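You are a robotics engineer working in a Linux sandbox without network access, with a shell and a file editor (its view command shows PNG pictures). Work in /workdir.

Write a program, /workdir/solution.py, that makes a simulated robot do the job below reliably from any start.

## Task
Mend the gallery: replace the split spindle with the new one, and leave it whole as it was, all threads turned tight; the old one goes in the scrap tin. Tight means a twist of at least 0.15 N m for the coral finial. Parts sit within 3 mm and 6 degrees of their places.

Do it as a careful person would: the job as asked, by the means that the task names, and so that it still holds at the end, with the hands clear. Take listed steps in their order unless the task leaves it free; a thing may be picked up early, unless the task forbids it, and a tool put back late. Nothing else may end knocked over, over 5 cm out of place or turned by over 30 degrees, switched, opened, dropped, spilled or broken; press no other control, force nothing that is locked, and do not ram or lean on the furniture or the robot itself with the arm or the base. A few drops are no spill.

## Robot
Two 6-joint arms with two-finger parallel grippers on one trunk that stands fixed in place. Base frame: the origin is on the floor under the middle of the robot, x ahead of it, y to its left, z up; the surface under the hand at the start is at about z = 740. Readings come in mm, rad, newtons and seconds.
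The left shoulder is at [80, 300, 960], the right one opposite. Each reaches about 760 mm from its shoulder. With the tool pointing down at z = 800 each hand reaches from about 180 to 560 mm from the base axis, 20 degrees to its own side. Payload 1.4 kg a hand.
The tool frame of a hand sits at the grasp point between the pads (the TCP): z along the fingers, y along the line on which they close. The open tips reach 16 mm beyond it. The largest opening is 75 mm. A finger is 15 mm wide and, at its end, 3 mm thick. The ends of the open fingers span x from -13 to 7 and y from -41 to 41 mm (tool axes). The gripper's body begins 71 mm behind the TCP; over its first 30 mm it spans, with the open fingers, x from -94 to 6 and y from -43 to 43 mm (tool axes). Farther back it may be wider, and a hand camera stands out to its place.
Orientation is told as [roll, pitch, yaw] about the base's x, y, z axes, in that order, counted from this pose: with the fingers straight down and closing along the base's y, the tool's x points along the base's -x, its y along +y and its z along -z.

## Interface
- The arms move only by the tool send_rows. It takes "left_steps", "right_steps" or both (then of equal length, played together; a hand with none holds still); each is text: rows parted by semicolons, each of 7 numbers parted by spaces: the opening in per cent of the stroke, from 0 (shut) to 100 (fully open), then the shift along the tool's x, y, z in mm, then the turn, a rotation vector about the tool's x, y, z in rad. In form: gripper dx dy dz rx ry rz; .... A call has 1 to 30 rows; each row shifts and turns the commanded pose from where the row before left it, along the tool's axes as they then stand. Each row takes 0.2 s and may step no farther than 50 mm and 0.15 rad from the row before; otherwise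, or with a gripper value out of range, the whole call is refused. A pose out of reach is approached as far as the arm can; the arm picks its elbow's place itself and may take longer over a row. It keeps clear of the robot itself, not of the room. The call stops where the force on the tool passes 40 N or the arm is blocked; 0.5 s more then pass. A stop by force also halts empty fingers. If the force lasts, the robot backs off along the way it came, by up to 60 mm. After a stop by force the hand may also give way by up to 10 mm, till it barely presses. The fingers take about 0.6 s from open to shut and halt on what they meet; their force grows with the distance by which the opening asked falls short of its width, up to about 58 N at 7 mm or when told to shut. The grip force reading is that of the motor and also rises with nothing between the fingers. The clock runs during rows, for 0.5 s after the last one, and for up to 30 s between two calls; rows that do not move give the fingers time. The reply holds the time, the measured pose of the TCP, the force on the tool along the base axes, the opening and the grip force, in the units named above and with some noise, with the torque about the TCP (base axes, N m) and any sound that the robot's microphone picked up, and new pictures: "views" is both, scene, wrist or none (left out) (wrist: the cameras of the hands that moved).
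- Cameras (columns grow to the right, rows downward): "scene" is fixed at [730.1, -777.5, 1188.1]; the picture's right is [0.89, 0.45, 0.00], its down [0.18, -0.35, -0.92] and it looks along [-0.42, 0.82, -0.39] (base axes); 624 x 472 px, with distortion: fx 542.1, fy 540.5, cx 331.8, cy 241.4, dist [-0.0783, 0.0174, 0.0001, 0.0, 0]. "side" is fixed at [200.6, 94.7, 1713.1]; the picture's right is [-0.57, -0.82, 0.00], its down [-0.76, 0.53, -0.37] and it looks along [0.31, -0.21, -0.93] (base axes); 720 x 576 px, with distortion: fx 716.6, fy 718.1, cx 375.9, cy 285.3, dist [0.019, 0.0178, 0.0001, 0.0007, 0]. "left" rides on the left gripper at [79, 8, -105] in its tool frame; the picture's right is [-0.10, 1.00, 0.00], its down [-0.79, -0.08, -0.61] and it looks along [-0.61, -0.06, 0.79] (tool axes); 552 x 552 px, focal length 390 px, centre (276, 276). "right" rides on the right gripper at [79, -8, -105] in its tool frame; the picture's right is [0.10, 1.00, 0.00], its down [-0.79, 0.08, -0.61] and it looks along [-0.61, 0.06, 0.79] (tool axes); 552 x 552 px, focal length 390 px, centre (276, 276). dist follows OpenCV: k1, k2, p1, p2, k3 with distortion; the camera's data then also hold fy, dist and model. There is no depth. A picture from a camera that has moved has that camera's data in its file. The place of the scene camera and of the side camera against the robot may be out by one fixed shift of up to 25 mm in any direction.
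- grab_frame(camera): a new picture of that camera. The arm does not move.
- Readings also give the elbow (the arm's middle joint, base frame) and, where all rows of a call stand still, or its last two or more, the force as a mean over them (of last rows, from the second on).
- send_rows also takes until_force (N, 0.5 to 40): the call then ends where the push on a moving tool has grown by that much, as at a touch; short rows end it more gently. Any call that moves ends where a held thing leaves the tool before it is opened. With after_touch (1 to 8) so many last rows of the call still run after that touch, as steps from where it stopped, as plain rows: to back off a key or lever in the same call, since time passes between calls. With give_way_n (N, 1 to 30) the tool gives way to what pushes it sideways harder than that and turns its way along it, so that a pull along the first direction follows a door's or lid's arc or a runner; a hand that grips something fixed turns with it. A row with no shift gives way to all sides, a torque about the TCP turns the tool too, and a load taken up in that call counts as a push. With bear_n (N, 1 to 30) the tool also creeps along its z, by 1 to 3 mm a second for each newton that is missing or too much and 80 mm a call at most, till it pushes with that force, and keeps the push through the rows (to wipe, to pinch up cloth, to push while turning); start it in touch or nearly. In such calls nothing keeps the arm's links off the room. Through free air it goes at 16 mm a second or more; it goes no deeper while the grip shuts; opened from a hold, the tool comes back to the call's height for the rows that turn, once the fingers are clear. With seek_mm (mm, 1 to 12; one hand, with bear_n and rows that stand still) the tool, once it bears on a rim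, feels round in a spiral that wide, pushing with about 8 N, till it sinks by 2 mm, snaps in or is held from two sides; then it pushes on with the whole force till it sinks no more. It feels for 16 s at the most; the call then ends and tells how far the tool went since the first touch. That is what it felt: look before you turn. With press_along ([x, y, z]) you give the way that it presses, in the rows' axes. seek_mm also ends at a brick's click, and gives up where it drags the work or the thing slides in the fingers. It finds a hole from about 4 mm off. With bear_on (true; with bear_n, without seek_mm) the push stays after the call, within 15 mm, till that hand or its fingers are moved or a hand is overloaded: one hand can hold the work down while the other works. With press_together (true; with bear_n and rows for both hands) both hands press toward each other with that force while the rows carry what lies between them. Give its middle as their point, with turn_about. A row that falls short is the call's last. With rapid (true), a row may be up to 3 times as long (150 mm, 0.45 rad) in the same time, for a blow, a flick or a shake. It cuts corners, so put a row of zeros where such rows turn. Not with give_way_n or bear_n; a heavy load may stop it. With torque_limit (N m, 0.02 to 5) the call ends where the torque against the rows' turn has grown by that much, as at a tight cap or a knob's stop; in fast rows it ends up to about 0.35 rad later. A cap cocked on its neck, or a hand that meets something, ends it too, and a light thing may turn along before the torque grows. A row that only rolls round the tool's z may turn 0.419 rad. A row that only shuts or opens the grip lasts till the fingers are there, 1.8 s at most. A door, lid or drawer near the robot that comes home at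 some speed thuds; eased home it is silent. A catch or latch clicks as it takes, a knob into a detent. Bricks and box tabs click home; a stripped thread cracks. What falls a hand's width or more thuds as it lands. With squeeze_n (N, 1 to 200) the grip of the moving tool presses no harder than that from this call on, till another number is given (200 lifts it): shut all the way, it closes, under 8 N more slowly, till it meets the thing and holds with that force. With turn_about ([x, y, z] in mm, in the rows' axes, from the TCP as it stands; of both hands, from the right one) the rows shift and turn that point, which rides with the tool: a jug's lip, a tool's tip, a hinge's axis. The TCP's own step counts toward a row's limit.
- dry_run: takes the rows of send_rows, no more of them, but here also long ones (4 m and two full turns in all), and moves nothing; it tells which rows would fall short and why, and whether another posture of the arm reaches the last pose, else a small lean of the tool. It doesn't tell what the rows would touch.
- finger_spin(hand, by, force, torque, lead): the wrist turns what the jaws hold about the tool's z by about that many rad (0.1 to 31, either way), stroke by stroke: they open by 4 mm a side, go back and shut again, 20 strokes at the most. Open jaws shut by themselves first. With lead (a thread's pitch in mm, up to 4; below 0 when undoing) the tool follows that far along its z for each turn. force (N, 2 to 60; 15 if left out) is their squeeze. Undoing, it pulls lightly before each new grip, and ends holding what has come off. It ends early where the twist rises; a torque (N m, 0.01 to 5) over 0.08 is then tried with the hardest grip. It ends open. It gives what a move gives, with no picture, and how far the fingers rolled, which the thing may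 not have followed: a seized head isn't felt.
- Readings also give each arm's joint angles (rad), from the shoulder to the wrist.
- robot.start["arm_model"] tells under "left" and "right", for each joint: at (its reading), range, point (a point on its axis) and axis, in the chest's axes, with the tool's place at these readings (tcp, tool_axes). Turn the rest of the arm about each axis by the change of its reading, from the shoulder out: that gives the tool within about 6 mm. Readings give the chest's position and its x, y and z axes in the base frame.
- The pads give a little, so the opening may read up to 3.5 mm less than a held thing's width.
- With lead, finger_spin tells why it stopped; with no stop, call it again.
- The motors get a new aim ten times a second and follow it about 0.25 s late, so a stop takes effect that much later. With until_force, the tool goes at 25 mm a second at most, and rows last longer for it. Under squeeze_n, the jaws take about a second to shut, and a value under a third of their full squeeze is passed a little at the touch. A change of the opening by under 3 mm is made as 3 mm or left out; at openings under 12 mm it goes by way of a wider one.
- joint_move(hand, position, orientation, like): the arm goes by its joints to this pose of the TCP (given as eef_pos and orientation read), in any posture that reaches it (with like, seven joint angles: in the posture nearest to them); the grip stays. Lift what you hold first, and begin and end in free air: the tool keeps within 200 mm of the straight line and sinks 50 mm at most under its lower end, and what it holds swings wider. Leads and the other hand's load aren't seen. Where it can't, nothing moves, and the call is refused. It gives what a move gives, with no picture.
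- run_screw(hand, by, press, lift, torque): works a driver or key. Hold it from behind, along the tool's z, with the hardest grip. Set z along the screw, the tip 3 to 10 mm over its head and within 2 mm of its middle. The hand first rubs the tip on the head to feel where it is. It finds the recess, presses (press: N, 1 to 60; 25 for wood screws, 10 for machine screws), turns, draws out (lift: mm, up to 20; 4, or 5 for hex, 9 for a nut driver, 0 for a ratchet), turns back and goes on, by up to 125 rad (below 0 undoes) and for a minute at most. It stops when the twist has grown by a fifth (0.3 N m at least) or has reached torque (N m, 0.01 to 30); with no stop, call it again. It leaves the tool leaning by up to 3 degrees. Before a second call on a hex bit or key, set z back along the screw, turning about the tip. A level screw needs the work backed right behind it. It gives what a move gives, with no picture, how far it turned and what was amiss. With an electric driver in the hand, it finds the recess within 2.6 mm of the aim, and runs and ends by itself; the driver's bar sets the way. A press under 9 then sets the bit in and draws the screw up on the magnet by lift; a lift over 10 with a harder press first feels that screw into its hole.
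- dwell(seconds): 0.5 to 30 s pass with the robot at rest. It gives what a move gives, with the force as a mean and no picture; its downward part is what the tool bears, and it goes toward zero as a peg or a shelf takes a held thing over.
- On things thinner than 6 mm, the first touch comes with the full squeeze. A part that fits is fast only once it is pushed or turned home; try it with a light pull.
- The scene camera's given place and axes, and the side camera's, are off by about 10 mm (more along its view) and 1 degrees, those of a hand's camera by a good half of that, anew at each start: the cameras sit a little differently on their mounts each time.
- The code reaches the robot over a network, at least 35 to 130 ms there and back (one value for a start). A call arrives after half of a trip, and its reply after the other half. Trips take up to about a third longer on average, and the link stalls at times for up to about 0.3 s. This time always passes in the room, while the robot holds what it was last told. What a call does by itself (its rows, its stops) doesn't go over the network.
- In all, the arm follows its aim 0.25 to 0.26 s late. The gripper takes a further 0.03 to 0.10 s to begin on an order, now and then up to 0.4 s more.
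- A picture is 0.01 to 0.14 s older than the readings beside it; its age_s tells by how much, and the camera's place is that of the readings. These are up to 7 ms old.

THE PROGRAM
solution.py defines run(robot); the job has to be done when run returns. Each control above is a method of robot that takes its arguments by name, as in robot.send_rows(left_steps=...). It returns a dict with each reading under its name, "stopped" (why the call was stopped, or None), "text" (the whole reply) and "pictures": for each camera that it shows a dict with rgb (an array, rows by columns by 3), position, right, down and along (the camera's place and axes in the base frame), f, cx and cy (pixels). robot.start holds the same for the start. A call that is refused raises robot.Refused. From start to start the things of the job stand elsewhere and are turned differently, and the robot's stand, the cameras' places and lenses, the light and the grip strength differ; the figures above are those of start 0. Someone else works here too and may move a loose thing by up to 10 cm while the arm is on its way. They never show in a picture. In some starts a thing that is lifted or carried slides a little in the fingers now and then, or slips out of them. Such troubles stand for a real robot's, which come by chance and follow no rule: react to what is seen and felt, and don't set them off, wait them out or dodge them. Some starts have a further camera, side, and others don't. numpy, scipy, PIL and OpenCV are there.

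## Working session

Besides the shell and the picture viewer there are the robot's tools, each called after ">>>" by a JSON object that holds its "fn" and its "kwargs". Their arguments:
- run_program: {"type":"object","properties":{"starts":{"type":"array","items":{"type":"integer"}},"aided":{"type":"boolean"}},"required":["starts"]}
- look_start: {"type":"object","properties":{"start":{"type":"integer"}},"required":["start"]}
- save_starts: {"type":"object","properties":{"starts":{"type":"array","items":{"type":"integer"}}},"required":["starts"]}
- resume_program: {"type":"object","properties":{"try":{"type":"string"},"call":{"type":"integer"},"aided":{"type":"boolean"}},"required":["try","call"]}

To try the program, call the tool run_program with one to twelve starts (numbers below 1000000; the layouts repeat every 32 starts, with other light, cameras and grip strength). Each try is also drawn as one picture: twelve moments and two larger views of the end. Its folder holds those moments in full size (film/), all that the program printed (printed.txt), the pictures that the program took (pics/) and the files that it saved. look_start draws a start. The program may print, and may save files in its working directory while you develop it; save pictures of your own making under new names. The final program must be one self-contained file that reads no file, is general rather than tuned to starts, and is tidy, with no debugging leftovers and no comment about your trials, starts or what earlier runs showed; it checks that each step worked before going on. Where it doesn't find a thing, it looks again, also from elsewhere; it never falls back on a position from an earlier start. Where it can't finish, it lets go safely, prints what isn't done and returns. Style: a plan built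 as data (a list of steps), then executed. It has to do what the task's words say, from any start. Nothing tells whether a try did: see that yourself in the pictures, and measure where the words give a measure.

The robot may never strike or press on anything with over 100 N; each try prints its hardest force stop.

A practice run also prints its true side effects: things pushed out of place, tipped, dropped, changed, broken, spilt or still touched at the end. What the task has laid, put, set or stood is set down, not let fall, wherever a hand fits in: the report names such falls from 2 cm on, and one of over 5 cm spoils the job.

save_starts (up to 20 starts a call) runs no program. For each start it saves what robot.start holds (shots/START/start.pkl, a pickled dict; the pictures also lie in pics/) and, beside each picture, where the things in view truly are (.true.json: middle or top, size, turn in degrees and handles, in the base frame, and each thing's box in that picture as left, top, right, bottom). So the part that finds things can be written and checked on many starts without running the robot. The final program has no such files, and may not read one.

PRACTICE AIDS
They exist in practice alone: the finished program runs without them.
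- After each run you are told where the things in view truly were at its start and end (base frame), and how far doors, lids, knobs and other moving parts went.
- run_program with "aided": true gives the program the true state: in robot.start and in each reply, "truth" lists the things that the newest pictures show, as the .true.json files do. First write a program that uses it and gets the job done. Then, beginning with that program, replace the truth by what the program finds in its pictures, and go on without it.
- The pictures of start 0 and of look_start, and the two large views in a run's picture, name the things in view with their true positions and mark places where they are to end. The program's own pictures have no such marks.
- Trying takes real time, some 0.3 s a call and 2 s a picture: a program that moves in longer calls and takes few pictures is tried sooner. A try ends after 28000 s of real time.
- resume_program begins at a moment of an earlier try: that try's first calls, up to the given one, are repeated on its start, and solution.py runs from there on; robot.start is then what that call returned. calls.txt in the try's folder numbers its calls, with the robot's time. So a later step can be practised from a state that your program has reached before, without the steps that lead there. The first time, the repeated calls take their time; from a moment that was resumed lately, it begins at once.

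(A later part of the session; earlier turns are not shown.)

```bash
cd /workdir; cat src/d_arm.py
```

```text
# ---------------------------------------------------------------- the arms

class Part:
    """A loose thing: its home, the berths where it may wait, and where it was last known to be."""

    def __init__(self, name, kind, home):
        self.name, self.kind, self.home, self.pose = name, kind, home, home
        self.shapes = [(kind.solid, SAME)] + [(hole(3.3), shift(x, 0, kind.solid.high[2])) for x in kind.holes]
        self.held, self.lost, self.berths = False, False, []

    @property
    def seated(self):
        return self.pose is self.home and not self.held and self.kind is not TIN

    @property
    def lying(self):
        return lean(self.pose) > 30

    @property
    def berthed(self):
        return not (self.held or self.lying) and any(norm(self.pose[:3, 3] - berth) < 12 for berth in self.berths)

    def over_home(self, pose):
        return norm((pose - self.home)[:2, 3]) < 8 and lean(pose) < 30


class Scene:
    def __init__(self):
        self.parts, self.arms, self.touches = {}, [], 0

    def add(self, name, kind, home):
        self.parts[name] = Part(name, kind, home)

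    def shapes(self, wanted):
        return [shape for part in self.parts.values() if not part.held and wanted(part)
                for shape in moved(part.pose, TIN_SHELL if part.kind is TIN else part.shapes)]

    def everything(self, but=None):
        return GALLERY + BOARD + FITTINGS + self.shapes(lambda part: part is not but)

    def ground(self, xs, ys, but=None):
        """The highest points of the scene at these places."""
        sky = np.array([0, 0, 20000])
        rays = unit(np.c_[xs, ys, np.zeros_like(xs)] - sky)
        depth, _ = cast(moved(shift(*-sky), self.everything(but) + SURROUNDS), rays)
        return sky + rays * np.minimum(depth, 20100)[:, None]

    def free_berths(self, part):
        """Those of a part's berths that have the most room round them."""
        berths = shift(*np.transpose(part.berths))
        others = self.shapes(lambda other: other is not part and not other.seated)
        room = clearance(others, berths, part_balls(part, SAME), 22)
        return berths[room > room.max() - 1]


class Chain:
    """An arm's six joints as the robot describes them."""
    MOVING = [0, 1, 3, 4, 5, 6]

    def __init__(self, start, side):
        model, chest = start['arm_model'][side], np.array(start['chest position'])
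        self.rest, self.limits, points, axes = (
            np.array(model[key])[self.MOVING] for key in ('at', 'range', 'point', 'axis'))
        self.points, self.axes = points + chest, unit(axes)
        self.screws = np.zeros((6, 4, 4))
        self.screws[:, :3, :3] = np.cross(np.eye(3), self.axes[:, None])
        self.screws[:, :3, 3] = np.cross(self.points, self.axes)
        self.tool = twist(np.r_[model['tcp'] + chest,
                                Rotation.from_matrix(np.transpose(model['tool_axes'])).as_rotvec()])
        upper_arm, forearm = unit(np.diff(points[1:4], axis=0))
        self.limits[2, 0] = self.rest[2] - np.arccos(upper_arm @ forearm) + 0.2

    def links(self, joints):
        angles = (joints - self.rest)[..., None, None]
        turns = SAME + np.sin(angles) * self.screws + (1 - np.cos(angles)) * (self.screws @ self.screws)
        links = [turns[..., 0, :, :]]
        for index in range(1, 6):
            links.append(links[-1] @ turns[..., index, :, :])
        return np.stack(links, -3)

    def forward(self, joints):
        return self.links(joints)[..., -1, :, :] @ self.tool

    def inverse(self, goals, near=None):
        """The joints for these poses, and by how much they miss them."""
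        joints = np.tile(self.rest if near is None else near, goals.shape[:-2] + (1,))
        if near is None:
            away = goals[..., :2, 3] - self.points[0, :2]
            joints[..., 0], joints[..., 5] = np.arctan2(away[..., 1], away[..., 0]), 0
        for _ in range(30):
            links = self.links(joints)
            pose = links[..., -1, :, :] @ self.tool
            miss = np.concatenate([(goals - pose)[..., :3, 3], 200 * untwist(goals @ inv(pose))[..., 3:]], -1)
            if abs(miss).max() < 0.02:
                break
            axes = (links[..., :3, :3] @ self.axes[..., None])[..., 0]
            points = (links[..., :3, :3] @ self.points[..., None])[..., 0] + links[..., :3, 3]
            slope = np.concatenate([np.cross(axes, pose[..., None, :3, 3] - points), 200 * axes], -1)
            step = np.linalg.solve(slope @ np.swapaxes(slope, -1, -2) + 25 * np.eye(6),
                                   slope @ miss[..., None])[..., 0]
            step /= np.maximum(1, abs(step).max(-1, keepdims=True) / 0.4)
            joints = np.clip(joints + step, *self.limits.T)
        return joints, norm(miss, axis=-1)


# How far the true arm may differ from its readings: the pose of its base, the zeros of its joints,
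# their play, which changes as the arm moves, and the pose of the fingers on the wrist. Last comes
# the drift of the board in the gallery's frame, since the gallery stands loose on it.
BASE, ZEROS, PLAY, WRIST, DRIFT = (slice(first, first + 6) for first in range(0, 30, 6))
DOUBT = np.r_[25, 25, 6, np.radians([0.7, 0.7, 7]), np.radians([0.5, 0.6, 0.6, 4, 3, 3]),
              np.radians([0.1, 0.1, 0.15, 0.25, 0.25, 0.2]), 1, 1, 1, np.radians([0.6, 0.6, 0.6]),
              0.8, 0.8, 0.01, np.radians([0.002, 0.002, 0.3])]
FRICTION_LAG = np.radians([0.22, 0.4, 0.35, 0.3, 0.3, 0.28])
TAKE_UP = np.radians([0.4, 0, 0, 0, 0.5, 0.5])
WRIST_POINT = (-44, 0, -190)
ROW_GRAIN = np.repeat([0.1, 0.001], 3)    # rows are played no finer than this
EASE = (6, 4)    # speeds are averaged over so many rows, lest the springy joints be set swinging


class Arm:
    def __init__(self, robot, side, scene):
        self.robot, self.side, self.scene = robot, side, scene
        self.chain = Chain(robot.start, side)
        self.assume(SAME)
        self.opening, self.at_work = STROKE, False
        self.part = self.hold = self.span = None
        self.take_readings(robot.start)
        self.start_afresh(self.joints)
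        self.looked_from, self.touches_seen = self.joints, 0
        self.mount = self.find_fingers(robot.start['pictures'][side])

    # ------------------------------------------------------------ readings and true poses

    def read(self, name):
        return np.array(self.reply[f'{self.side}_{name}'])

    def take_readings(self, reply):
        self.reply = reply
        turned = Rotation.from_euler('xyz', self.read('orientation')).as_rotvec()
        self.joints, _ = self.chain.inverse(twist(np.r_[self.read('eef_pos'), turned]) @ DOWN,
                                            self.read('joint angles')[Chain.MOVING])

    def assume(self, base):
        """Forget what has been learnt, and begin with this guess of the robot's pose."""
        self.base, self.errors, self.cov = base, 0 * DOUBT, np.diag(DOUBT ** 2)

    def start_afresh(self, joints):
        """Drop the gathered rows, and go on from the joints that the arm is now told."""
        self.aim, self.told = joints, self.chain.forward(joints)
        self.lead, self.rows = np.zeros(6), []

    def stand(self, errors):
        """The robot's frame in that of the gallery."""
        return twist(errors[..., DRIFT]) @ twist(errors[..., BASE]) @ self.base

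    def pose_at(self, joints, errors=None):
        errors = self.errors if errors is None else errors
        read = self.chain.forward(joints + errors[..., ZEROS] + errors[..., PLAY])
        return self.stand(errors) @ read @ twist(errors[..., WRIST])

    @property
    def pose(self):
        return self.pose_at(self.joints)

    @property
    def eye(self):
        """The gallery's frame in that of the camera."""
        return self.mount @ inv(self.pose)

    @property
    def load(self):
        """The pose of the held part."""
        return self.pose @ self.hold

    @property
    def shoulder(self):
        return carry(self.base, self.chain.points[0])

    @property
    def foot(self):
        """The height of the held part's foot; of a long part, at the higher of its holes."""
        return carry(self.load, [(x, 0, 0) for x in self.part.kind.holes or [0]])[:, 2].max()

    def still_holds(self):
        return abs(self.read('opening') - self.span) < 2.5 and self.read('gripper_force') > 4

    def take_up(self, part, pose, grip):
        """Note that the fingers have shut on a part in a pose, and have centred it between them."""
        self.hold = twist(untwist(inv(self.pose) @ pose @ grip) * (1, 0, 1, 0, 1, 0)) @ inv(grip)
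        self.part, self.span, part.held = part, self.read('opening'), True

    def put_down(self, pose):
        self.part.pose, self.part.held, self.part = pose, False, None

    def joints_for(self, poses, near=None):
        """The joints for these true poses, and how far they stay from their limits (below 0: no way)."""
        true, miss = self.chain.inverse(inv(self.stand(self.errors)) @ poses @ inv(twist(self.errors[WRIST])), near)
        joints = true - self.errors[ZEROS] - self.errors[PLAY]
        low, high = self.chain.limits.T
        margin = np.minimum(np.minimum(true, joints) - low, high - np.maximum(true, joints))
        margin[..., 2] = 0.6 * (margin[..., 2] - 0.2)    # a nearly straight arm is unsteady
        return joints, np.where(miss < 0.5, margin.min(-1), -1)

    # ------------------------------------------------------------ looking

    def find_fingers(self, picture):
        """The tool frame as the hand's camera truly sees it."""
        view = View(picture)
        mount = self.read_mount = inv(view.place) @ self.chain.forward(self.joints)
        for breadth in (1.0, 0.3):
            fit = view.fit(moved(mount, finger_shapes(self.read('opening'), 2)), SAME,
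                           spread((4, 4, 10), 0.6 * breadth), [(PALM, mount @ shift(z=2))], 1.2, breadth)
            mount = fit.pose @ mount
        return mount

    def picture(self):
        """A picture of the hand's camera, taken with the arm at rest."""
        for _ in range(3):
            view = View(self.robot.grab_frame(camera=self.side)['pictures'][self.side])
            before, now = self.chain.forward(self.joints), view.place @ self.read_mount
            if norm((now - before)[:3, 3]) < 2:
                break
            log('  moving', norm((now - before)[:3, 3]))
            self.take_readings(self.robot.dwell(seconds=0.5))
        return view

    def hand(self):
        return moved(self.pose, finger_shapes(self.read('opening')) + [(PALM, SAME)])

    def in_the_way(self):
        """The hands and what they hold, in the camera's frame."""
        shapes = []
        for arm in self.scene.arms:
            if arm is self or arm.part:
                shapes += arm.hand() + (moved(arm.load, arm.part.shapes) if arm.part else [])
        return moved(self.eye, shapes)

    def learn(self, marks, others, relevant, breadth):
        """Fit landmarks to the newest picture, and correct those errors that are relevant to them."""
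        back = inv(self.pose_at(self.joints, relevant * self.errors))
        nudged = self.pose_at(self.joints, relevant * (self.errors + 1e-4 * np.eye(len(DOUBT))))
        slope = -untwist(back @ nudged).T / 1e-4
        expected = slope @ self.cov @ slope.T + spread(0.25, 0.08)
        others = moved(self.eye, others) + self.in_the_way()
        fit = self.view.fit(moved(back, marks), self.mount, 4 * expected, others, breadth=0.7 * breadth)
        if not fit.sure:
            return fit
        weight = fit.weight / 3 + 1e-4 * inv(expected)
        measured = np.linalg.solve(3 * weight, (fit.weight + inv(4 * expected)) @ fit.offset)
        gain = self.cov @ slope.T @ inv(expected + inv(weight))
        self.errors = self.errors + gain @ measured
        self.cov = self.cov - gain @ slope @ self.cov
        return fit

    def take_bearings(self, view, breadth):
        """Fit the gallery and the board to a first picture, coarse to fine; tell whether both agree with it."""
        self.view, self.looked_from, doubt = view, self.joints, self.cov
        gallery = GALLERY + self.scene.shapes(lambda part: True)
        fit = self.learn(gallery, BOARD + FITTINGS, 1, breadth)
        for narrower in (0.6, 0.3):
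            self.cov = doubt
            fit = self.learn(gallery + BOARD, FITTINGS, 1, narrower * breadth)
        return fit.sure and fit.share > 0.7

    def look(self):
        """Take a picture and learn from it where the hand truly is."""
        self.view = self.picture()
        keep, on_board = np.ones((2, len(DOUBT)))
        keep[PLAY], on_board[DRIFT] = 0.9 * np.exp(-abs(self.joints - self.looked_from).sum()), 0
        growth = 1 - keep ** 2
        growth[DRIFT] = min(0.03 + 0.4 * (self.scene.touches - self.touches_seen), 4)
        self.errors, self.looked_from, self.touches_seen = self.errors * keep, self.joints, self.scene.touches
        self.cov = self.cov * np.outer(keep, keep)

        gallery = GALLERY + self.scene.shapes(lambda part: part.seated and not part.lost)
        rest = FITTINGS + self.scene.shapes(lambda part: not part.seated or part.lost)
        for _ in range(2):
            self.cov = self.cov + np.diag(growth * DOUBT ** 2)
            fits = self.learn(gallery, BOARD + rest, 1, 1.0), self.learn(BOARD, gallery + rest, on_board, 1.0)
            if next((fit.sure for fit in fits if fit.sure or fit.count > 100), True):
                break
            growth[PLAY] = growth[DRIFT] = 16

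    def sight(self, part, pose, cov, about=None):
        """Look for a part near a pose in the newest picture: the fit, with its pose in the gallery."""
        about = inv(pose) @ shift(*carry(pose, part.kind.middle)) if about is None else about
        own = [solid for solid, _ in part.shapes] if part.held else []
        others = moved(self.eye, self.scene.everything(but=part))
        others += [shape for shape in self.in_the_way() if shape[0] not in own]
        fit = self.view.fit(moved(inv(about), part.shapes), self.eye @ pose @ about, cov, others, 1.5)
        fit.pose = inv(self.eye) @ fit.pose @ inv(about)
        return fit

    def sightings(self, part):
        """Fits of a part wherever the newest picture suggests that it rests."""
        places = self.scene.ground(*np.mgrid[-520:521:5, -290:116:5].reshape(2, -1), but=part)
        places = shift(*places[self.view.shows(carry(self.eye, places))].T)
        others, balls = self.scene.everything(but=part), part_balls(part, SAME)
        guesses = []
        for stance in part.kind.stances:
            poses = (places @ stance)[clearance(others, places @ stance, balls, 0) > -4]
            scores = self.view.scan(part.shapes, self.eye @ poses) if len(poses) else np.zeros(0)
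            for _ in range(min(4, len(poses))):
                guesses.append((scores.max(), poses[scores.argmax()]))
                scores[norm((poses - guesses[-1][1])[:, :3, 3], axis=1) < 15] = -1
        fits = [self.sight(part, pose, spread((4, 4, 0.7), (5, 5, 5) if lean(pose) > 30 else (0.3, 0.3, 2)))
                for _, pose in sorted(guesses, key=lambda guess: -guess[0])[:12]]
        return [fit for fit in fits if clearance(others, fit.pose[None], balls, 0) > -4]

    def look_at_load(self, witness=None):
        """Measure in the newest picture, of this hand or another, how the held part sits in the fingers."""
        about = inv(self.hold) @ shift(*PAD) @ turn(y=-36)
        cov = spread((2.5, 0.2, 2.5), (0.15, 2, 0.15)) if witness else spread((3, 0.5, 3), (0.5, 6, 0.5))
        fit = (witness or self).sight(self.part, self.load, cov, about)
        if fit.share > SEEN:
            change = fit.offset * (1 if witness else self.part.kind.plain_to_see)
            self.hold = self.hold @ about @ twist(change) @ inv(about)
        return fit.share > SEEN

    # ------------------------------------------------------------ moving: rows gather until go()

    def pause(self, rows=1):
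        self.rows += [(self.aim + self.lead, self.opening)] * rows
        return self

    def grip(self, opening):
        self.opening = opening
        self.scene.touches += 1
        return self.pause()

    def follow(self, path, pace=36.0, swing=0.12, ease=()):
        """Along a path of joints, at most so many mm and rad a row, leading the friction."""
        path = np.vstack([self.aim, path])
        steps = inv(self.chain.forward(path[:-1])) @ self.chain.forward(path[1:])
        marks = np.array([(0, 0, 0), WRIST_POINT])
        times = np.r_[0, np.cumsum(np.maximum(norm(carry(steps, marks) - marks, axis=2).max(1) / pace,
                                              norm(untwist(steps)[:, 3:], axis=1) / swing) + 1e-6)]
        speeds = np.ones(int(np.ceil(times[-1] * 0.98)))
        for rows in ease:
            speeds = np.convolve(speeds, np.ones(rows))
        ticks = np.cumsum(speeds) / speeds.sum() * times[-1]
        for joints in np.transpose([np.interp(ticks, times, joint) for joint in path.T]):
            self.lead = np.clip(self.lead + 2 * (joints - self.aim), -FRICTION_LAG, FRICTION_LAG)
            self.aim = joints
            self.pause()
        return self

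    def glide(self, *poses, **speed):
        """Through the poses in straight lines."""
        path = [self.aim]
        for here, there in zip((self.pose_at(self.aim), *poses), poses):
            line = here @ twist(np.linspace(0, 1, 7)[1:, None] * untwist(inv(here) @ there))
            path += list(self.joints_for(line, path[-1])[0])
        return self.follow(path, **speed)

    def descend(self, pose, height=9):
        """Come down on a pose so that every joint ends on a known side of its friction."""
        self.follow([self.joints_for(shift(z=height) @ pose, self.aim)[0] + TAKE_UP], pace=15, ease=[4])
        return self.glide(shift(z=height - 5) @ pose, pose, pace=5, ease=[5])

    def stir(self, pose, size):
        """Circle round a pose in rounds that widen to a size and narrow again."""
        for angle in np.linspace(0, 6 * np.pi, 25) if size else []:
            radius = size * min(1, 1.6 * np.sin(angle / 6))
            self.glide(shift(radius * np.cos(angle), radius * np.sin(angle)) @ pose)
        return self.pause()

    def rise(self, height, pace=10):
        return self.glide(shift(z=height) @ self.pose, pace=pace, ease=[4])

    def go(self, **options):
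        """Send the gathered rows."""
        rows, self.rows = self.rows, []
        for first in range(0, len(rows), 30):
            lines = []
            for joints, opening in rows[first:first + 30]:
                goal = self.chain.forward(joints)
                step = ROW_GRAIN * np.round(untwist(inv(self.told) @ goal) / ROW_GRAIN)
                self.told = self.told @ twist(step)
                lines.append(' '.join(f'{number:.3f}' for number in (opening * 100 / STROKE, *step)))
            self.take_readings(self.robot.send_rows(**{f'{self.side}_steps': ';'.join(lines)}, **options))
            if self.reply['stopped'] or 'out of reach' in self.reply['text']:
                self.start_afresh(self.joints)
                if self.reply['stopped'] or norm((self.told - goal)[:3, 3]) > 8:
                    raise Trouble(self.reply['stopped'] or f'the {self.side} arm fell short')

    def bulk(self):
        """A solid round the whole arm and its hand."""
        joints = [carry(link, point) for link, point in zip(self.chain.links(self.joints), self.chain.points)]
        points = np.vstack([carry(self.stand(self.errors), joints), carry(self.pose, HAND_BALLS[:, :3])])
        return Hull((points[:, None] + 80 * np.r_[np.eye(3), -np.eye(3)]).reshape(-1, 3), 'none')

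    def obstacles(self, but=None):
        shapes = self.scene.everything(but) + SURROUNDS + moved(self.stand(self.errors), TRUNK)
        for arm in self.scene.arms:
            if arm is not self and arm.part:
                shapes += [(arm.bulk(), SAME)] + moved(arm.load, arm.part.shapes)
        return shapes

    def travel(self, pose=None, joints=None):
        """Go to a pose through free air, by the shortest of many ways that keeps clear."""
        goal = self.joints_for(pose)[0] if joints is None else joints
        balls = np.vstack([HAND_BALLS, finger_balls(self.read('opening'))] +
                          ([part_balls(self.part, self.hold)] if self.part else []))
        obstacles, ends = self.obstacles(), np.array([self.aim, goal])
        room = clearance(obstacles, self.pose_at(ends), balls)
        random = np.random.default_rng(0)
        ways = [ends] + [np.array([self.aim, *(np.linspace(*ends, 9)[stops] + raised), goal])
                         for size in np.linspace(0.05, 0.6, 40) for stops in ([4], [1, 7], [0, 8])
                         for raised in [size * (random.normal(size=6) * [0.2, 0.5, 0.5, 0.5, 0.1, 0.3] + [0, -1, 0, 0.6, 0, 0])]]
        best = None
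        for way in sorted(ways, key=lambda way: norm(np.diff(way, axis=0), axis=1).sum()):
            way[1:-1] = np.clip(way[1:-1], *(self.chain.limits + [0.1, -0.1]).T)
            path = np.vstack([np.linspace(a, b, int(abs(b - a).max() / 0.03) + 2) for a, b in zip(way, way[1:])])
            poses = self.pose_at(path)
            from_ends = norm(poses[:, None, :3, 3] - poses[[0, -1], :3, 3], axis=2)
            wanted = np.minimum(18, (room - 1 + from_ends / 6).min(1))
            lack = (wanted - clearance(obstacles, poses, balls)).max()
            if best is None or lack < best[0]:
                best = lack, path
            if lack <= 0:
                break
        if best[0] > 12:
            raise Trouble(f'the {self.side} arm found no free way')
        self.follow(best[1], pace=30 if self.part else 36, ease=EASE).go()


def part_balls(part, hold):
    """Balls that fill a held part, in the tool frame."""
    solid = part.kind.solid
    radius = np.median(solid.high - solid.low) / 2
    half = np.maximum((solid.high - solid.low) / 2 - radius, 0)
    line = (solid.low + solid.high) / 2 + np.linspace(-half, half, int(2 * half.max() / radius) + 2)
    return np.c_[carry(hold, line), np.full(len(line), radius)]
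```

```bash
cd /workdir; sed -n 1,350p src/e_job.py
```

```text
# ---------------------------------------------------------------- choosing poses

HEADINGS = np.arange(-15, 196, 15)
PITCH, THREAD = 1.0, 5.5        # of the finials' threads: the mm a turn, and how far they are engaged
SWING, WRIST_PACE = 0.36, 24    # of a stroke, in rad and mm a row
TIGHT = 0.27                    # N m as read; the joints' friction takes up to 0.1 of that


def hand_pose(point, heading, tilt):
    """The tool with its pads at a point and its fingers leaning forward along a heading."""
    return shift(*point) @ turn(z=heading) @ turn(y=-np.asarray(tilt)) @ DOWN @ inv(shift(*PAD))


def grasp(kind, tilt, along=0):
    """The tool's pose on a part, in the part's frame, heading along its x."""
    if kind.grip_height:
        return hand_pose((along, 0, kind.grip_height), 0, tilt)
    pose = hand_pose((0, 0, 0), 0, tilt)
    corner = carry(pose, (FINGER_EDGE, 0, FINGER[0][0]))
    return shift(*((-np.interp(tilt, (0, 15, 30, 45), (5.3, 4.4, 2, 0)), 0, 0.3) - corner)) @ pose


def grasps_for(kind, lying):
    """The grasps to choose from, and how awkward each of them is."""
    side = height = 0
    if lying:
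        heights = np.r_[kind.grip_height, kind.other_grips] - kind.grip_height
        tilt, height = np.reshape(np.meshgrid(np.r_[-130:-29:5, 30:131:5], heights), (2, -1))
        along = np.sign(tilt) * (kind.width / 2 - 13.5)
    elif kind.round:
        tilt, along = np.arange(0, 51, 5), np.zeros(11)
    else:
        tilt, along, side = np.reshape(np.meshgrid(range(0, 31, 5), range(-60, 61, 20), (0, 180)), (3, -1))
    return (shift(z=height) @ turn(z=side) @ np.array([grasp(kind, *each) for each in zip(tilt, along)]),
            0.8 * abs(tilt - (10 if kind.round else 0)) + 0.2 * abs(along) + 2 * abs(height))


def on_its_support(part, x, y):
    """The covariance of a resting part that may have slid by so much."""
    return spread((x, y, 0.02), (2, 2, 4) if part.lying else (0.02, 0.02, 1.5))


def hover(part, pose):
    """The pose over this one in which a part is clear of its stud, its socket or its neighbours."""
    return shift(z=max(part.kind.entry + 14 - pose[2, 3], 25) if part.over_home(pose) else 25) @ pose


def merit(arm, poses, rise=0.0, part=None, opening=STROKE, caution=1.0):
    """How well an arm can take these poses and rise from them; -inf where it cannot."""
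    room, worth = clearance(arm.obstacles(), poses, HAND_BALLS), np.full(poses.shape[:-2], -np.inf)
    free = room > 14 * caution - 7
    fingers = finger_balls(opening + 6 * caution)
    free[free] = clearance(arm.obstacles(but=part), shift(z=2) @ poses[free], fingers) > 0
    if free.any():
        joints, margin = arm.joints_for(np.array([poses[free], shift(z=rise) @ poses[free]]))
        ease = 60 * np.minimum(margin.min(0), 0.4) + np.minimum(room[free], 15) - 3 * abs(joints[0, :, 5])
        worth[free] = np.where(margin.min(0) > 0.09 * caution, ease, -np.inf)
    return worth


def best_of(options, complaint=''):
    """The choice of the highest worth among (worth, choice) pairs."""
    worth, choice = max(options, key=lambda option: option[0], default=(-np.inf, None))
    if worth == -np.inf:
        raise Trouble(complaint)
    return choice


def best_heading(arm, part, places, grasps, caution=1.0):
    """For each grasp: its best merit on the part in one of these places, and the part's pose for it."""
    places = np.reshape(places, (-1, 1, 4, 4))
    poses = (places @ turn(z=np.arange(0, 360, 15) if part.kind.round else [0])).reshape(-1, 4, 4)
    worth = merit(arm, poses @ np.array(grasps)[:, None], (hover(part, poses[0]) - poses[0])[2, 3],
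                  part, part.kind.width + 14 * caution, caution)
    worth -= 0.04 * norm((poses - part.home)[:, :3, 3], axis=1) + 0.3 * poses[:, 2, 3]    # near, and low down
    return worth.max(1), poses[worth.argmax(1)]


def best_laying(arm, floor, grasps, caution=1.0):
    """For each grasp of a spindle: the best merit of a pose that holds it leaning on a floor, and that pose."""
    poses = hand_pose(np.add(floor, (0, 0, 15)), *np.reshape(np.meshgrid(HEADINGS, range(-20, 51, 5)), (2, -1)))
    leaning = lean(poses @ inv(grasps)[:, None])
    worth = merit(arm, poses, 60, None, 30, caution) + np.minimum(leaning, 50) + leaning / 10
    worth[(leaning < 29 * caution) | (leaning > 91)] = -np.inf
    return worth.max(1), poses[worth.argmax(1)]


class Turning:
    """A hand that turns a finial on its stud, stroke by stroke, between two headings."""

    def __init__(self, arms, finial, elsewhere):
        """Choose the arm and the grasp that are quickest and also serve for the finial's other place."""
        tilts, options = np.arange(0, 51, 5), []
        grasps = np.array([grasp(FINIAL, tilt) for tilt in tilts])
        for arm in arms:
            headings = bearing(finial.home[:3, 3] - arm.shoulder) + np.arange(-102, 103, 6)
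            worth = merit(arm, finial.home @ turn(z=headings) @ grasps[:, None], 16, finial, 40)
            for grip, row, there in zip(grasps, worth, best_heading(arm, finial, elsewhere, grasps)[0]):
                degrees_a_row = np.degrees(min(SWING, WRIST_PACE / norm(carry(grip, WRIST_POINT)[:2])))
                for first, after in np.flatnonzero(np.diff(np.r_[0, row > 12, 0])).reshape(-1, 2):
                    low, high = headings[first], headings[after - 1]
                    rows_a_turn = 360 * (2 / degrees_a_row + 26 / (high - low + 1))
                    options.append((row[first:after].mean() + there - rows_a_turn / 2, (arm, grip, low, high)))
        self.finial = finial
        self.arm, self.grip, self.low, self.high = best_of(options, f'no hand can turn the {finial.name}')
        self.middle, self.turns_a_stroke = (self.low + self.high) / 2, (self.high - self.low) / 360
        log('  turning', self.arm.side, lean(self.grip @ DOWN), self.low, self.high)

    @property
    def height(self):
        """How far the finial stands over its seat."""
        return (self.finial.pose - self.finial.home)[2, 3]

    def swing(self, heading, rise=0.0, ease=(5, 2)):
        """Turn the hand about the stud to a heading."""
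        hand = self.arm.pose_at(self.arm.aim) @ inv(self.grip)
        now = (bearing(hand[:, 0]) - self.middle + 180) % 360 + self.middle - 180
        poses = shift(z=np.linspace(0, rise, 16)) @ self.finial.pose @ turn(z=np.linspace(now, heading, 16))
        self.finial.pose = shift(z=rise) @ self.finial.pose
        return self.arm.glide(*poses @ self.grip, pace=WRIST_PACE, swing=SWING, ease=ease)

    def reach(self, heading):
        """Swing the open fingers to a heading, and see how high the finial stands."""
        arm, finial = self.arm, self.finial
        arm.grip(FINIAL.width + 14)
        self.swing(heading).go(rapid=True)
        for _ in range(3):
            arm.look()
            fit = arm.sight(finial, finial.pose, spread((0.4, 0.4, 2), 2 if self.height > 4 else 0.3))
            if fit.share < SEEN:
                finial.lost = True
                raise Trouble(f'the {finial.name} is not on its stud')
            finial.pose = shift(z=max(0, (fit.pose - finial.home)[2, 3])) @ finial.home
            aim = finial.pose @ turn(z=heading) @ self.grip
            log('  height', (fit.pose - finial.home)[:3, 3], 'lean', lean(fit.pose), 'miss', (arm.pose - aim)[:3, 3], 'drift', arm.errors[DRIFT][[0, 1, 5]] * [1, 1, 57])
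            if (abs(arm.pose - aim)[:3, 3] < (2.5, 2.5, 3)).all():
                break
            arm.descend(aim).go()

    def comes_up(self):
        """Pull lightly on the finial, and tell whether it rises."""
        arm, here = self.arm, self.arm.pose
        arm.glide(shift(z=7) @ here, pace=4).pause().go()
        log('  rise', (arm.pose - here)[2, 3])
        if (arm.pose - here)[2, 3] > 3.2:
            return True
        arm.glide(here).pause()
        return False

    def tighten(self):
        """Turn on in small steps with a firm grip, till the twist is read twice in a row."""
        for _ in range(6):
            self.reach(self.high)
            self.arm.grip(0).go(squeeze_n=45)
            twists = [0]
            for heading in np.arange(self.high - 5, self.low, -5):
                self.swing(heading, ease=[2]).go()
                twists.append(self.arm.read('ft_torque')[2])
                if min(twists[-2:]) > TIGHT:
                    return
        raise Trouble(f'the {self.finial.name} does not get tight')


# ---------------------------------------------------------------- the job

# Where the right hand waits and looks round from, in the robot's frame: point, heading, tilt.
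LOOKOUTS = [((270, -370, 1050), 42, 32), ((310, -250, 1060), 15, 28), ((260, -130, 1060), 65, 30),
            ((300, -380, 1060), -15, 28)]
DABS = [(0, 0, 0)] * 2 + [(radius * np.cos(angle), radius * np.sin(angle), 0.2 * radius * np.sin(2 * angle))
                          for radius, angle in zip(np.linspace(1.2, 3.2, 10), 2.4 * np.arange(10))]
OPEN_PLACES = [(0, -60, BASE_TOP), (-85, -60, BASE_TOP), (85, -60, BASE_TOP), (-225, -130, 0)]


class Job:
    def __init__(self, robot):
        self.scene = Scene()
        self.parts, self.arms = self.scene.parts, self.scene.arms
        self.arms += [Arm(robot, side, self.scene) for side in ('right', 'left')]
        for side, x in zip(('left', 'right'), POSTS):
            self.scene.add(f'{side} finial', FINIAL, shift(x, 0, 130))
            self.scene.add(f'{side} collar', COLLAR, shift(x, 0, 123))
        self.scene.add('cap', CAP, shift(z=114))
        self.scene.add('rail', RAIL, shift(z=POST_TOP))
        for x in SOCKETS:
            self.scene.add(f'spindle at {x}', SPINDLE, shift(x, 0, BASE_TOP - 10))

    @staticmethod
    def lookout(arm, index=0):
        (x, y, z), heading, tilt = LOOKOUTS[index]
        sign = 1 if arm.side == 'right' else -1
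        return arm.chain.inverse(hand_pose((x, sign * y, z), sign * heading, tilt))[0]

    def use(self, arm):
        """An arm comes to the work; the other makes way, unless it holds something."""
        for other in self.arms:
            if other is not arm and other.at_work and not other.part:
                other.travel(joints=self.lookout(other))
            other.at_work = other is arm or other.part is not None
        return arm

    @property
    def busy_arm(self):
        return next((arm for arm in self.arms if arm.part), None)

    def nearest_arm(self, point):
        return self.busy_arm or min(self.arms, key=lambda arm: norm((point - arm.shoulder)[:2]) - 60 * arm.at_work)

    # ------------------------------------------------------------ finding things

    @staticmethod
    def guess_gallery(eye, view):
        """The gallery's pose in the robot's frame that best explains the colours in a view."""
        probes = [('teal', 1.0, [(x, y, 38) for x in range(-150, 151, 60) for y in (-88, -55, -20)]),
                  ('teal', -1.0, [(x, -125, 20) for x in range(-150, 151, 100)]
                   + [(x, y, 30) for x in (-195, 195) for y in (-80, -20)]),
                  ('oak', 0.6, [(x, 0, 120) for x in range(-120, 121, 40)]),
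                  ('coral', 0.4, [(x, 0, 150) for x in POSTS])]
        xs, ys = np.mgrid[250:680:10, -480:481:10].reshape(2, -1)
        options = []
        for heading in range(-180, 1, 6):
            poses, score = shift(xs, ys, BOARD_HEIGHT) @ turn(z=heading), 0
            for paint, weight, points in probes:
                seen = carry(eye @ poses, points)
                score += weight * (sample(view.map(paint, 4), view.pixels(seen)) * view.shows(seen)).mean(1)
            options.append((score.max(), poses[score.argmax()]))
        return best_of(options)

    def find_gallery(self):
        for arm in self.arms:
            arm.glide(shift(z=90) @ arm.pose).follow(np.linspace(arm.aim, self.lookout(arm), 20), ease=EASE).go()
        for arm in self.arms[::-1]:
            if not any(self.survey(self.use(arm), index) for index in range(len(LOOKOUTS))):
                raise Trouble('the gallery is not to be seen')

    def survey(self, arm, index):
        """Look for the gallery from a lookout and then from nearer; tell whether it is found."""
        arm.follow(np.linspace(arm.aim, self.lookout(arm, index), 20), ease=EASE).go()
        view = arm.picture()
        arm.assume(inv(self.guess_gallery(arm.mount @ inv(arm.chain.forward(arm.joints)), view)))
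        if not arm.take_bearings(view, 0.4):
            return False
        point = carry(arm.base, (350, -150 if arm.side == 'right' else 150, 1010))
        arm.travel(hand_pose(point, bearing((0, 40, 0) - point), 15))
        return arm.take_bearings(arm.picture(), 1.5)

    def views_of(self, points, arm=None, but=None, count=3):
        """Look at these points from one place after the other, and yield the arm each time."""
        points = np.array(points, float)
        middle = points.mean(0)
        arm = self.use(arm or self.nearest_arm(middle))
        heading, tilt, away = np.array(np.meshgrid(HEADINGS, (0, 12, 24, 36), (190, 250, 320, 400))).reshape(3, -1)
        aims = carry(inv(arm.mount), np.outer(away, GAZE))
        poses = hand_pose(middle, heading, tilt) @ shift(*(PAD - aims).T)
        worth = merit(arm, poses) - away / 10
        worth[clearance(arm.obstacles(), poses, np.vstack([HAND_BALLS, finger_balls(STROKE)])) < 25] = -np.inf
        arm.opening = arm.opening if arm.part else STROKE
        hand = moved(arm.mount, finger_shapes(arm.opening) + [(PALM, SAME)])
        others = self.scene.everything(but) + (self.busy_arm.hand() if self.busy_arm not in (None, arm) else [])
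        for index in np.flatnonzero(worth > -np.inf):
            eye = arm.mount @ inv(poses[index])
            seen = carry(eye, points)
            depth, _ = cast(moved(eye, others) + hand, unit(seen))
            worth[index] += 150 * np.mean(arm.view.shows(seen * [1.1, 1.1, 1]) & (depth > norm(seen, axis=1) - 18))
        for _ in range(count):
            index = best_of(zip(worth, range(len(worth))), 'there is no place to look from')
            worth -= 25 * (norm((poses - poses[index])[:, :3, 3], axis=1) < 100)
            arm.travel(poses[index])
            arm.look()
            yield arm

    def find_split_spindle(self):
        """The split spindle is the one that is much browner than the rest."""
        bellies = np.array([[(x, 0, z) for z in range(55, 80, 4)] for x in SOCKETS])
        for arm in self.views_of(bellies.mean(1)):
            hue = np.median(sample(arm.view.hue, arm.view.pixels(carry(arm.eye, bellies))), 1)
            *_, second, first = np.argsort(hue[:, 0])
            log('hue', hue[:, 0])
            if hue[first, 0] - hue[second, 0] > 0.1:
                old = self.parts.pop(f'spindle at {SOCKETS[first]}')
                self.scene.add('split spindle', SPLIT_SPINDLE, old.home)
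                return
        raise Trouble('no spindle looks split')

    def find_new_spindle(self):
        new = Part('new spindle', SPINDLE, self.parts['split spindle'].home)
        for arm in self.views_of([(x, y, z) for x, y in RACK_HOLES for z in (20, 80)]):
            fit = max((arm.sight(new, shift(x, y, 4), spread((3, 3, 0.7), 1)) for x, y in RACK_HOLES),
                      key=lambda fit: fit.share)
            if fit.share > 0.6:
                new.pose, self.parts[new.name] = fit.pose, new
                return
        raise Trouble('the new spindle is not to be seen')

    def find_tin(self):
        self.scene.add('tin', TIN, shift(-300, 20))
        self.locate(self.parts['tin'])

    def confirm(self, arm, part, doubt=4.0):
        """Check in a new picture that a part rests where it is thought to, and note its pose."""
        arm.look()
        fit = arm.sight(part, part.pose, on_its_support(part, doubt if part.kind.round else 1.0, doubt))
        log('  confirm', part.name, untwist(fit.pose) * [1, 1, 1, 57, 57, 57])
        if fit.share < SEEN:
            part.lost = True
            raise Trouble(f'the {part.name} is not where it should be')
        if not part.seated:
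            part.pose = fit.pose

    def spot(self, arm, part):
        """Look for a part in the newest picture, where it was and anywhere else; tell whether it is found."""
        fit = arm.sight(part, part.pose, on_its_support(part, 5, 5))
        if fit.share < 0.7:
            fit = max([fit] + [other for other in arm.sightings(part) if other.share > 0.65],
                      key=lambda fit: fit.share * fit.sure)
        log('  spot', part.name, untwist(fit.pose) * [1, 1, 1, 57, 57, 57], fit.share)
        if fit.sure:
            part.pose = part.home if norm((fit.pose - part.home)[:3, 3]) < 1.5 and part.kind is not TIN else fit.pose
        part.lost = not fit.sure
        return fit.sure

    def locate(self, part):
        """Find a part anew: where it was, then round that place, then all over the board."""
        middle = carry(part.pose, part.kind.middle)[:2]
        squares = sorted(((x, y) for x in range(-330, 331, 165) for y in (-170, -10)),
                         key=lambda square: norm(square - middle))
        xs, ys = np.mgrid[-90:91:90, -90:91:90].reshape(2, -1)
        areas = [carry(part.pose, [part.kind.solid.low, part.kind.solid.high])]
        areas += [self.scene.ground(x + xs, np.minimum(y + ys, 100), part) for x, y in [middle] + squares]
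        if not any(self.spot(arm, part) for area in areas for arm in self.views_of(area, but=part, count=2)):
            raise Trouble(f'the {part.name} is not to be seen')

    def part(self, name):
        """The part of this name, found again if it has been lost."""
        if self.parts[name].lost:
            self.locate(self.parts[name])
        return self.parts[name]

    # ------------------------------------------------------------ taking and putting

    def ways(self, part, start, goal, caution=1.0):
        """The ways to take a part at the start and put it at the goal, as (worth, (arm, pose, grasp))."""
        grasps, awkward = grasps_for(part.kind, lean(start) > 30)
        options = []
        for arm in self.arms:
            taking, poses = best_heading(arm, part, start, grasps, caution)
            some = np.flatnonzero(taking > -np.inf)
            worth = (taking - awkward)[some] + best_heading(arm, part, goal, grasps[some])[0] + 4 * arm.at_work
            options += [(each, (arm, poses[i], grasps[i])) for each, i in zip(worth, some) if each > -np.inf]
        return options
```

```bash
cd /workdir; sed -n 351,700p src/e_job.py
```

```text
    def fetch(self, part, goal):
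        """Take a part with the arm and the grasp that serve best for a move to the goal."""
        if part.held:
            return self.busy_arm
        for caution in (1.0, 0.55):
            if ways := self.ways(part, part.pose, goal, caution):
                return self.take(part, *best_of(ways), caution)
        self.move_into_the_open(part, goal)
        return self.take(part, *best_of(self.ways(part, part.pose, goal, 0.55), f'no hand can move the {part.name}'))

    def move_into_the_open(self, part, goal):
        """Put a part that rests awkwardly where a hand can take it to its goal."""
        stances = [stance for stance in part.kind.stances[::3] if (lean(stance) > 30) == part.lying]
        stages = (shift(*np.transpose(OPEN_PLACES))[:, None] @ stances).reshape(-1, 4, 4)
        others = self.scene.shapes(lambda other: other is not part)
        for stage in stages[clearance(others, stages, part_balls(part, SAME)) > 8]:
            if self.ways(part, stage, goal) and (ways := self.ways(part, part.pose, stage, 0.55)):
                return self.set_down(self.take(part, *best_of(ways), 0.55), stage)

    def take(self, part, arm, pose, grip, caution=1.0):
        """Grip a part and lift it clear."""
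        self.use(arm).opening = part.kind.width + 14 * caution
        grip, allowance = inv(part.pose) @ pose @ grip, np.zeros(3)
        arm.travel(shift(z=part.kind.headroom) @ part.pose @ grip)
        self.confirm(arm, part)
        for _ in range(4):
            arm.descend(shift(*allowance) @ part.pose @ grip).go()
            self.confirm(arm, part, 1.0)
            miss = (arm.pose - part.pose @ grip)[:3, 3]
            if (abs(miss) < (1.3, 1.3, 1.6 if part.kind.grip_height else 0.9)).all():
                break
            allowance -= (0.4, 0.4, 0.7) * miss.clip(-4, 4)
        least = 9 if part.lying else part.kind.width - 3.4
        arm.grip(least - 3).go(squeeze_n=200)
        if not (least < arm.read('opening') < part.kind.width + 1 and arm.read('gripper_force') > 4):
            part.lost = True
            raise Trouble(f'the fingers have missed the {part.name}')
        arm.take_up(part, part.pose, grip)
        self.lift(arm, part.pose)
        self.check_load(arm)
        return arm

    def lift(self, arm, pose):
        """Draw the held part straight up from a pose till it is clear, and work it loose if it catches."""
        aim = hover(arm.part, pose) @ inv(arm.hold)
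        for size in (0, 4):
            arm.glide(aim, pace=6, ease=[4]).stir(aim, size).go()
            if (aim - arm.pose)[2, 3] < 9:
                return
        raise Trouble(f'the {arm.part.name} is stuck')

    def check_load(self, arm, witness=None):
        """See in a new picture where the held part is, and tell the height of its foot."""
        arm.look()
        if witness:
            witness.look()
            arm.look_at_load(witness)
            log('  witness', untwist(arm.load) * [1, 1, 1, 57, 57, 57])
        if not arm.still_holds() or not arm.look_at_load():
            raise Trouble(f'the {arm.part.name} does not sit in the fingers')
        log('  load', arm.part.name, untwist(arm.load) * [1, 1, 1, 57, 57, 57], 'lean', lean(arm.load).round(1))
        return arm.foot

    def bring(self, arm, pose):
        """Carry the held part over a pose, and tell that pose turned the way in which it is put."""
        worth, poses = best_heading(self.use(arm), arm.part, pose, [inv(arm.hold)], 0.5)
        pose = best_of(zip(worth, poses), f'the hand cannot put the {arm.part.name} there')
        arm.travel(hover(arm.part, pose) @ inv(arm.hold))
        return pose

    def let_go(self, arm, pose):
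        """Open the fingers round a part that rests in this pose, rise, and see that it stays."""
        part = arm.part
        arm.glide(arm.pose).pause().grip(part.kind.width + 12)
        arm.put_down(pose)
        arm.rise(part.kind.headroom).go()
        self.confirm(arm, part, 2.0)

    def set_down(self, arm, place=None):
        """Put the held part down in a place, or else in a berth."""
        pose = self.bring(arm, self.scene.free_berths(arm.part) if place is None else place)
        self.check_load(arm)
        arm.descend(shift(z=-3) @ pose @ inv(arm.hold), 12).go()
        self.let_go(arm, shift(*(arm.load - pose)[:2, 3]) @ pose)

    def lay_down(self, arm, floor, tin=None):
        """Lay the held spindle down: it is leant over, stood on the floor and lowered about its foot."""
        part, length = arm.part, arm.part.kind.grip_height
        end = best_of(zip(*best_laying(arm, floor, inv(arm.hold)[None], 0.5)),
                      f'the hand cannot lay the {part.name} there')
        axis, last = (end @ arm.hold)[:3, 2], np.arccos(12 / length)
        arc = [shift(*unit(axis[:2]) * length * (np.sin(angle) - np.sin(last)),
                     length * (np.cos(angle) - np.cos(last))) @ end
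               for angle in np.linspace(min(np.arccos(axis[2]), last), last, 8)]
        arm.travel(shift(z=38) @ arc[0])
        self.check_load(arm)
        if tin:
            self.confirm(arm, tin)
        arm.glide(arc[0], pace=8, ease=[5]).go()
        arm.grip(0).glide(*arc, pace=3).go(squeeze_n=9)
        lying = shift(z=part.kind.width / 2) @ turn(z=bearing(axis)) @ turn(y=90) @ shift(z=-length)
        arm.put_down(shift(*floor) @ lying)
        arm.grip(part.kind.width + 14).rise(60, 15).go(squeeze_n=200)
        arm.look()
        self.spot(arm, part)

    def enter(self, arm, pose, depths, witness=None):
        """Start the held part on its stud or in its socket: dab round the place till it sinks past the rim."""
        rim, allowance = arm.part.kind.entry, np.zeros(2)
        pose = shift(z=rim - pose[2, 3]) @ pose
        for *dab, skew in DABS:
            self.check_load(arm, witness)
            place = shift(*dab + allowance) @ pose @ turn(z=skew)
            arm.descend(shift(z=-7) @ place @ inv(arm.hold), 15)
            for depth in depths:
                arm.glide(shift(z=-depth - 4.5) @ place @ inv(arm.hold), pace=2).go()
                log('  dab', np.round(dab, 1), depth, arm.load[:3, 3], arm.foot)
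                if arm.load[2, 3] > rim - depth or self.check_load(arm, witness) > rim - depth:
                    break
            else:
                return
            allowance -= 0.3 * ((arm.load - pose)[:2, 3] - dab).clip(-2, 2)
            arm.glide(shift(z=8) @ pose @ inv(arm.hold), pace=6, ease=[4]).go()
        raise Trouble(f'the {arm.part.name} will not go in')

    def press_home(self, arm, pose, witness=None):
        """Press the held part down to a pose, and work it to and fro if it catches."""
        for size in (0, 3, 5, 7):
            aim = shift(z=-4) @ pose @ inv(arm.hold)
            arm.glide(aim, pace=3).stir(aim, size).go()
            lack = self.check_load(arm, witness) - pose[2, 3]
            log('  press', size, 'lack', lack)
            if lack < 2:
                return
            if lean(arm.load) > 3 and not arm.part.kind.round:
                break
        raise Trouble(f'the {arm.part.name} will not go down')

    # ------------------------------------------------------------ the steps for plain parts

    def take_off(self, name, berths):
        part = self.part(name)
        part.berths = berths
        if not part.berthed:
            self.set_down(self.fetch(part, self.scene.free_berths(part)))

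    def put_on(self, name):
        """Put a part in its home. The ends of a long one are watched by the other hand's camera."""
        part, witness = self.part(name), None
        if part.seated:
            return
        if not part.kind.round and not part.held:
            self.locate(part)
        arm = self.fetch(part, part.home)
        pose = self.bring(arm, part.home)
        if not part.kind.round:
            other, sign = (self.arms[1], -1) if arm is self.arms[0] else (self.arms[0], 1)
            witness = next(self.views_of([(sign * x, -15, z) for x in (-140, 90, 165) for z in (100, 165)], other))
        self.enter(arm, pose, (2.5, 7), witness)
        self.press_home(arm, pose, witness)
        self.let_go(arm, part.home)

    def scrap(self, name):
        tin, part = self.part('tin'), self.part(name)
        if not part.held and not self.in_tin(part):
            grasps, options = grasps_for(part.kind, part.lying)[0], []
            for arm in self.arms:
                taking, poses = best_heading(arm, part, part.pose, grasps)
                worth = taking + best_laying(arm, carry(tin.pose, (0, 0, TIN_FLOOR)), grasps)[0]
                options += [(worth[i], (arm, poses[i], grasps[i])) for i in range(len(grasps))]
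            self.take(part, *best_of(options, f'no hand can bring the {name} to the tin'))
        if part.held:
            self.lay_down(self.busy_arm, carry(tin.pose, (0, 0, TIN_FLOOR)), tin)
        if not self.in_tin(self.part(name)):
            raise Trouble(f'the {name} is not in the tin')

    def in_tin(self, part):
        return TIN.solid.gap(carry(inv(self.parts['tin'].pose) @ part.pose, part.kind.middle)) < 0

    # ------------------------------------------------------------ the steps for the finials

    def come_to(self, turning):
        """Bring the open fingers round a finial that stands on its stud."""
        arm, finial = self.use(turning.arm), turning.finial
        finial.pose, arm.opening = shift(z=turning.height) @ finial.home, FINIAL.width + 14
        aim = finial.pose @ turn(z=turning.middle) @ turning.grip
        arm.travel(shift(z=FINIAL.headroom) @ aim)
        self.confirm(arm, finial, 1.0)
        finial.pose = shift(z=turning.height) @ finial.home
        arm.descend(aim)

    def unscrew(self, name, berths):
        finial = self.part(name)
        if finial.held or not finial.over_home(finial.pose):
            return self.take_off(name, berths)
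        finial.berths = berths
        turning = Turning(self.arms, finial, self.scene.free_berths(finial))
        arm = turning.arm
        self.come_to(turning)
        for turned in np.arange(0, 10, turning.turns_a_stroke):
            turning.reach(turning.low)
            arm.grip(FINIAL.width - 6)
            turning.swing(turning.high, PITCH * turning.turns_a_stroke).go(rapid=True, squeeze_n=200)
            if max(turning.height, PITCH * turned) > THREAD - 0.3 and turning.comes_up():
                break
        else:
            raise Trouble(f'the {name} does not come off')
        finial.pose = shift(z=THREAD) @ finial.home
        arm.take_up(finial, arm.pose @ inv(turning.grip), turning.grip)
        arm.rise(14, 6).go()
        self.check_load(arm)
        self.set_down(arm)

    def screw_on(self, name):
        """Start a finial on its stud, run it down with a light grip, and tighten it."""
        finial = self.part(name)
        if finial.held or not finial.over_home(finial.pose):
            arm = self.fetch(finial, finial.home)
            self.enter(arm, self.bring(arm, finial.home), (2.7,))
            self.let_go(arm, shift(z=THREAD) @ finial.home)
        turning = Turning(self.arms, finial, finial.home)
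        arm, turns_to_spare = turning.arm, 1.1
        self.come_to(turning)
        for _ in np.arange(0, turning.height / PITCH + 4, turning.turns_a_stroke):
            turning.reach(turning.high)
            turns_to_spare -= turning.turns_a_stroke * (turning.height < 0.6)
            arm.grip(0)
            turning.swing(turning.low, -min(turning.height, PITCH * turning.turns_a_stroke)).go(rapid=True, squeeze_n=12)
            if turns_to_spare < 0:
                break
        turning.tighten()
        arm.grip(FINIAL.width + 14).go(squeeze_n=200)
        turning.reach(turning.middle)
        arm.rise(FINIAL.headroom).go()
        if turning.height > 2:
            raise Trouble(f'the {name} is tight but stands proud')

    def clear_away(self):
        self.use(None)

    # ------------------------------------------------------------ after a step has failed

    def recover(self):
        """Take stock of what the hands hold, and bring them up into free air."""
        for arm in self.arms:
            arm.start_afresh(arm.chain.inverse(arm.told, arm.joints)[0])
            arm.take_readings(arm.robot.dwell(seconds=0.5))
            part = arm.part
            if part and not arm.still_holds():
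                x, y = arm.load[:2, 3]
                carried_off = norm((x, y) - part.pose[:2, 3]) > 30
                part.lost = True
                arm.put_down(shift(*self.scene.ground([x], [y], part)[0]) if carried_off else part.pose)
            if arm.part:
                pose = arm.load
                if part.over_home(pose):
                    pose = shift(*pose[:3, 3]) @ turn(z=bearing(pose[:, 0]))
                arm.glide(pose @ inv(arm.hold), pace=6, swing=0.02).go(squeeze_n=200)
                self.lift(arm, pose)
            elif arm.at_work:
                self.withdraw(arm)

    def withdraw(self, arm):
        arm.grip(max(arm.read('opening'), 40)).go(squeeze_n=200)
        if clearance(arm.obstacles(), arm.pose[None], finger_balls(arm.opening)) < 15:
            arm.rise(40).go()

    def put_away(self):
        """Put down what a hand still holds."""
        self.recover()
        arm = self.busy_arm
        if arm and arm.part.berths:
            self.set_down(arm)
        elif arm:
            self.lay_down(arm, OPEN_PLACES[0])

    def release(self):
        """Leave a part that is stuck where it is."""
        if arm := self.busy_arm:
            arm.put_down(arm.load)
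            self.withdraw(arm.glide(arm.pose))


ASIDE = [(side * x, y, z) for side in (-1, 1)
         for x, y, z in ((135, -75, BASE_TOP), (85, -75, BASE_TOP), (200, -72, 0), (200, -140, 0), (265, -140, 0))]
ON_BATTENS = [(0, -150, 8)]
ON_CAP = [(0, -150, 17)]

PLAN = [
    ('find_gallery',),
    ('find_split_spindle',),
    ('find_new_spindle',),
    ('unscrew', 'right finial', ASIDE),
    ('take_off', 'right collar', ASIDE),
    ('unscrew', 'left finial', ASIDE),
    ('take_off', 'left collar', ASIDE),
    ('take_off', 'cap', ON_BATTENS),
    ('take_off', 'rail', ON_CAP),
    ('find_tin',),
    ('scrap', 'split spindle'),
    ('put_on', 'new spindle'),
    ('put_on', 'rail'),
    ('put_on', 'cap'),
    ('put_on', 'left collar'),
    ('screw_on', 'left finial'),
    ('put_on', 'right collar'),
    ('screw_on', 'right finial'),
    ('clear_away',),
]
WAY_OUT = [('put_away',), ('release',), ('clear_away',)]
REMEDIES = [None, 'recover', 'recover', 'put_away', 'recover']    # what goes before each attempt at a step


def attempt(robot, job, action, *details):
    """Do a step, again if it goes wrong, and tell whether it has worked."""
    for remedy in REMEDIES:
        try:
            if remedy:
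                getattr(job, remedy)()
            getattr(job, action)(*details)
            return True
        except (Trouble, robot.Refused) as trouble:
            log('TROUBLE', trouble, [x.name for x in __import__('traceback').extract_tb(trouble.__traceback__)])
            print(f'{words(action, *details)}: {trouble}')
    return False


def words(action, name='', *_):
    return f"{action.replace('_', ' ')} {name}".strip()


def run(robot):
    job = Job(robot)
    for number, step in enumerate(PLAN):
        if not attempt(robot, job, *step):
            print('Not done:', '; '.join(words(*step) for step in PLAN[number:]))
            for step in WAY_OUT:
                attempt(robot, job, *step)
            return
    print('The gallery is mended.')
```

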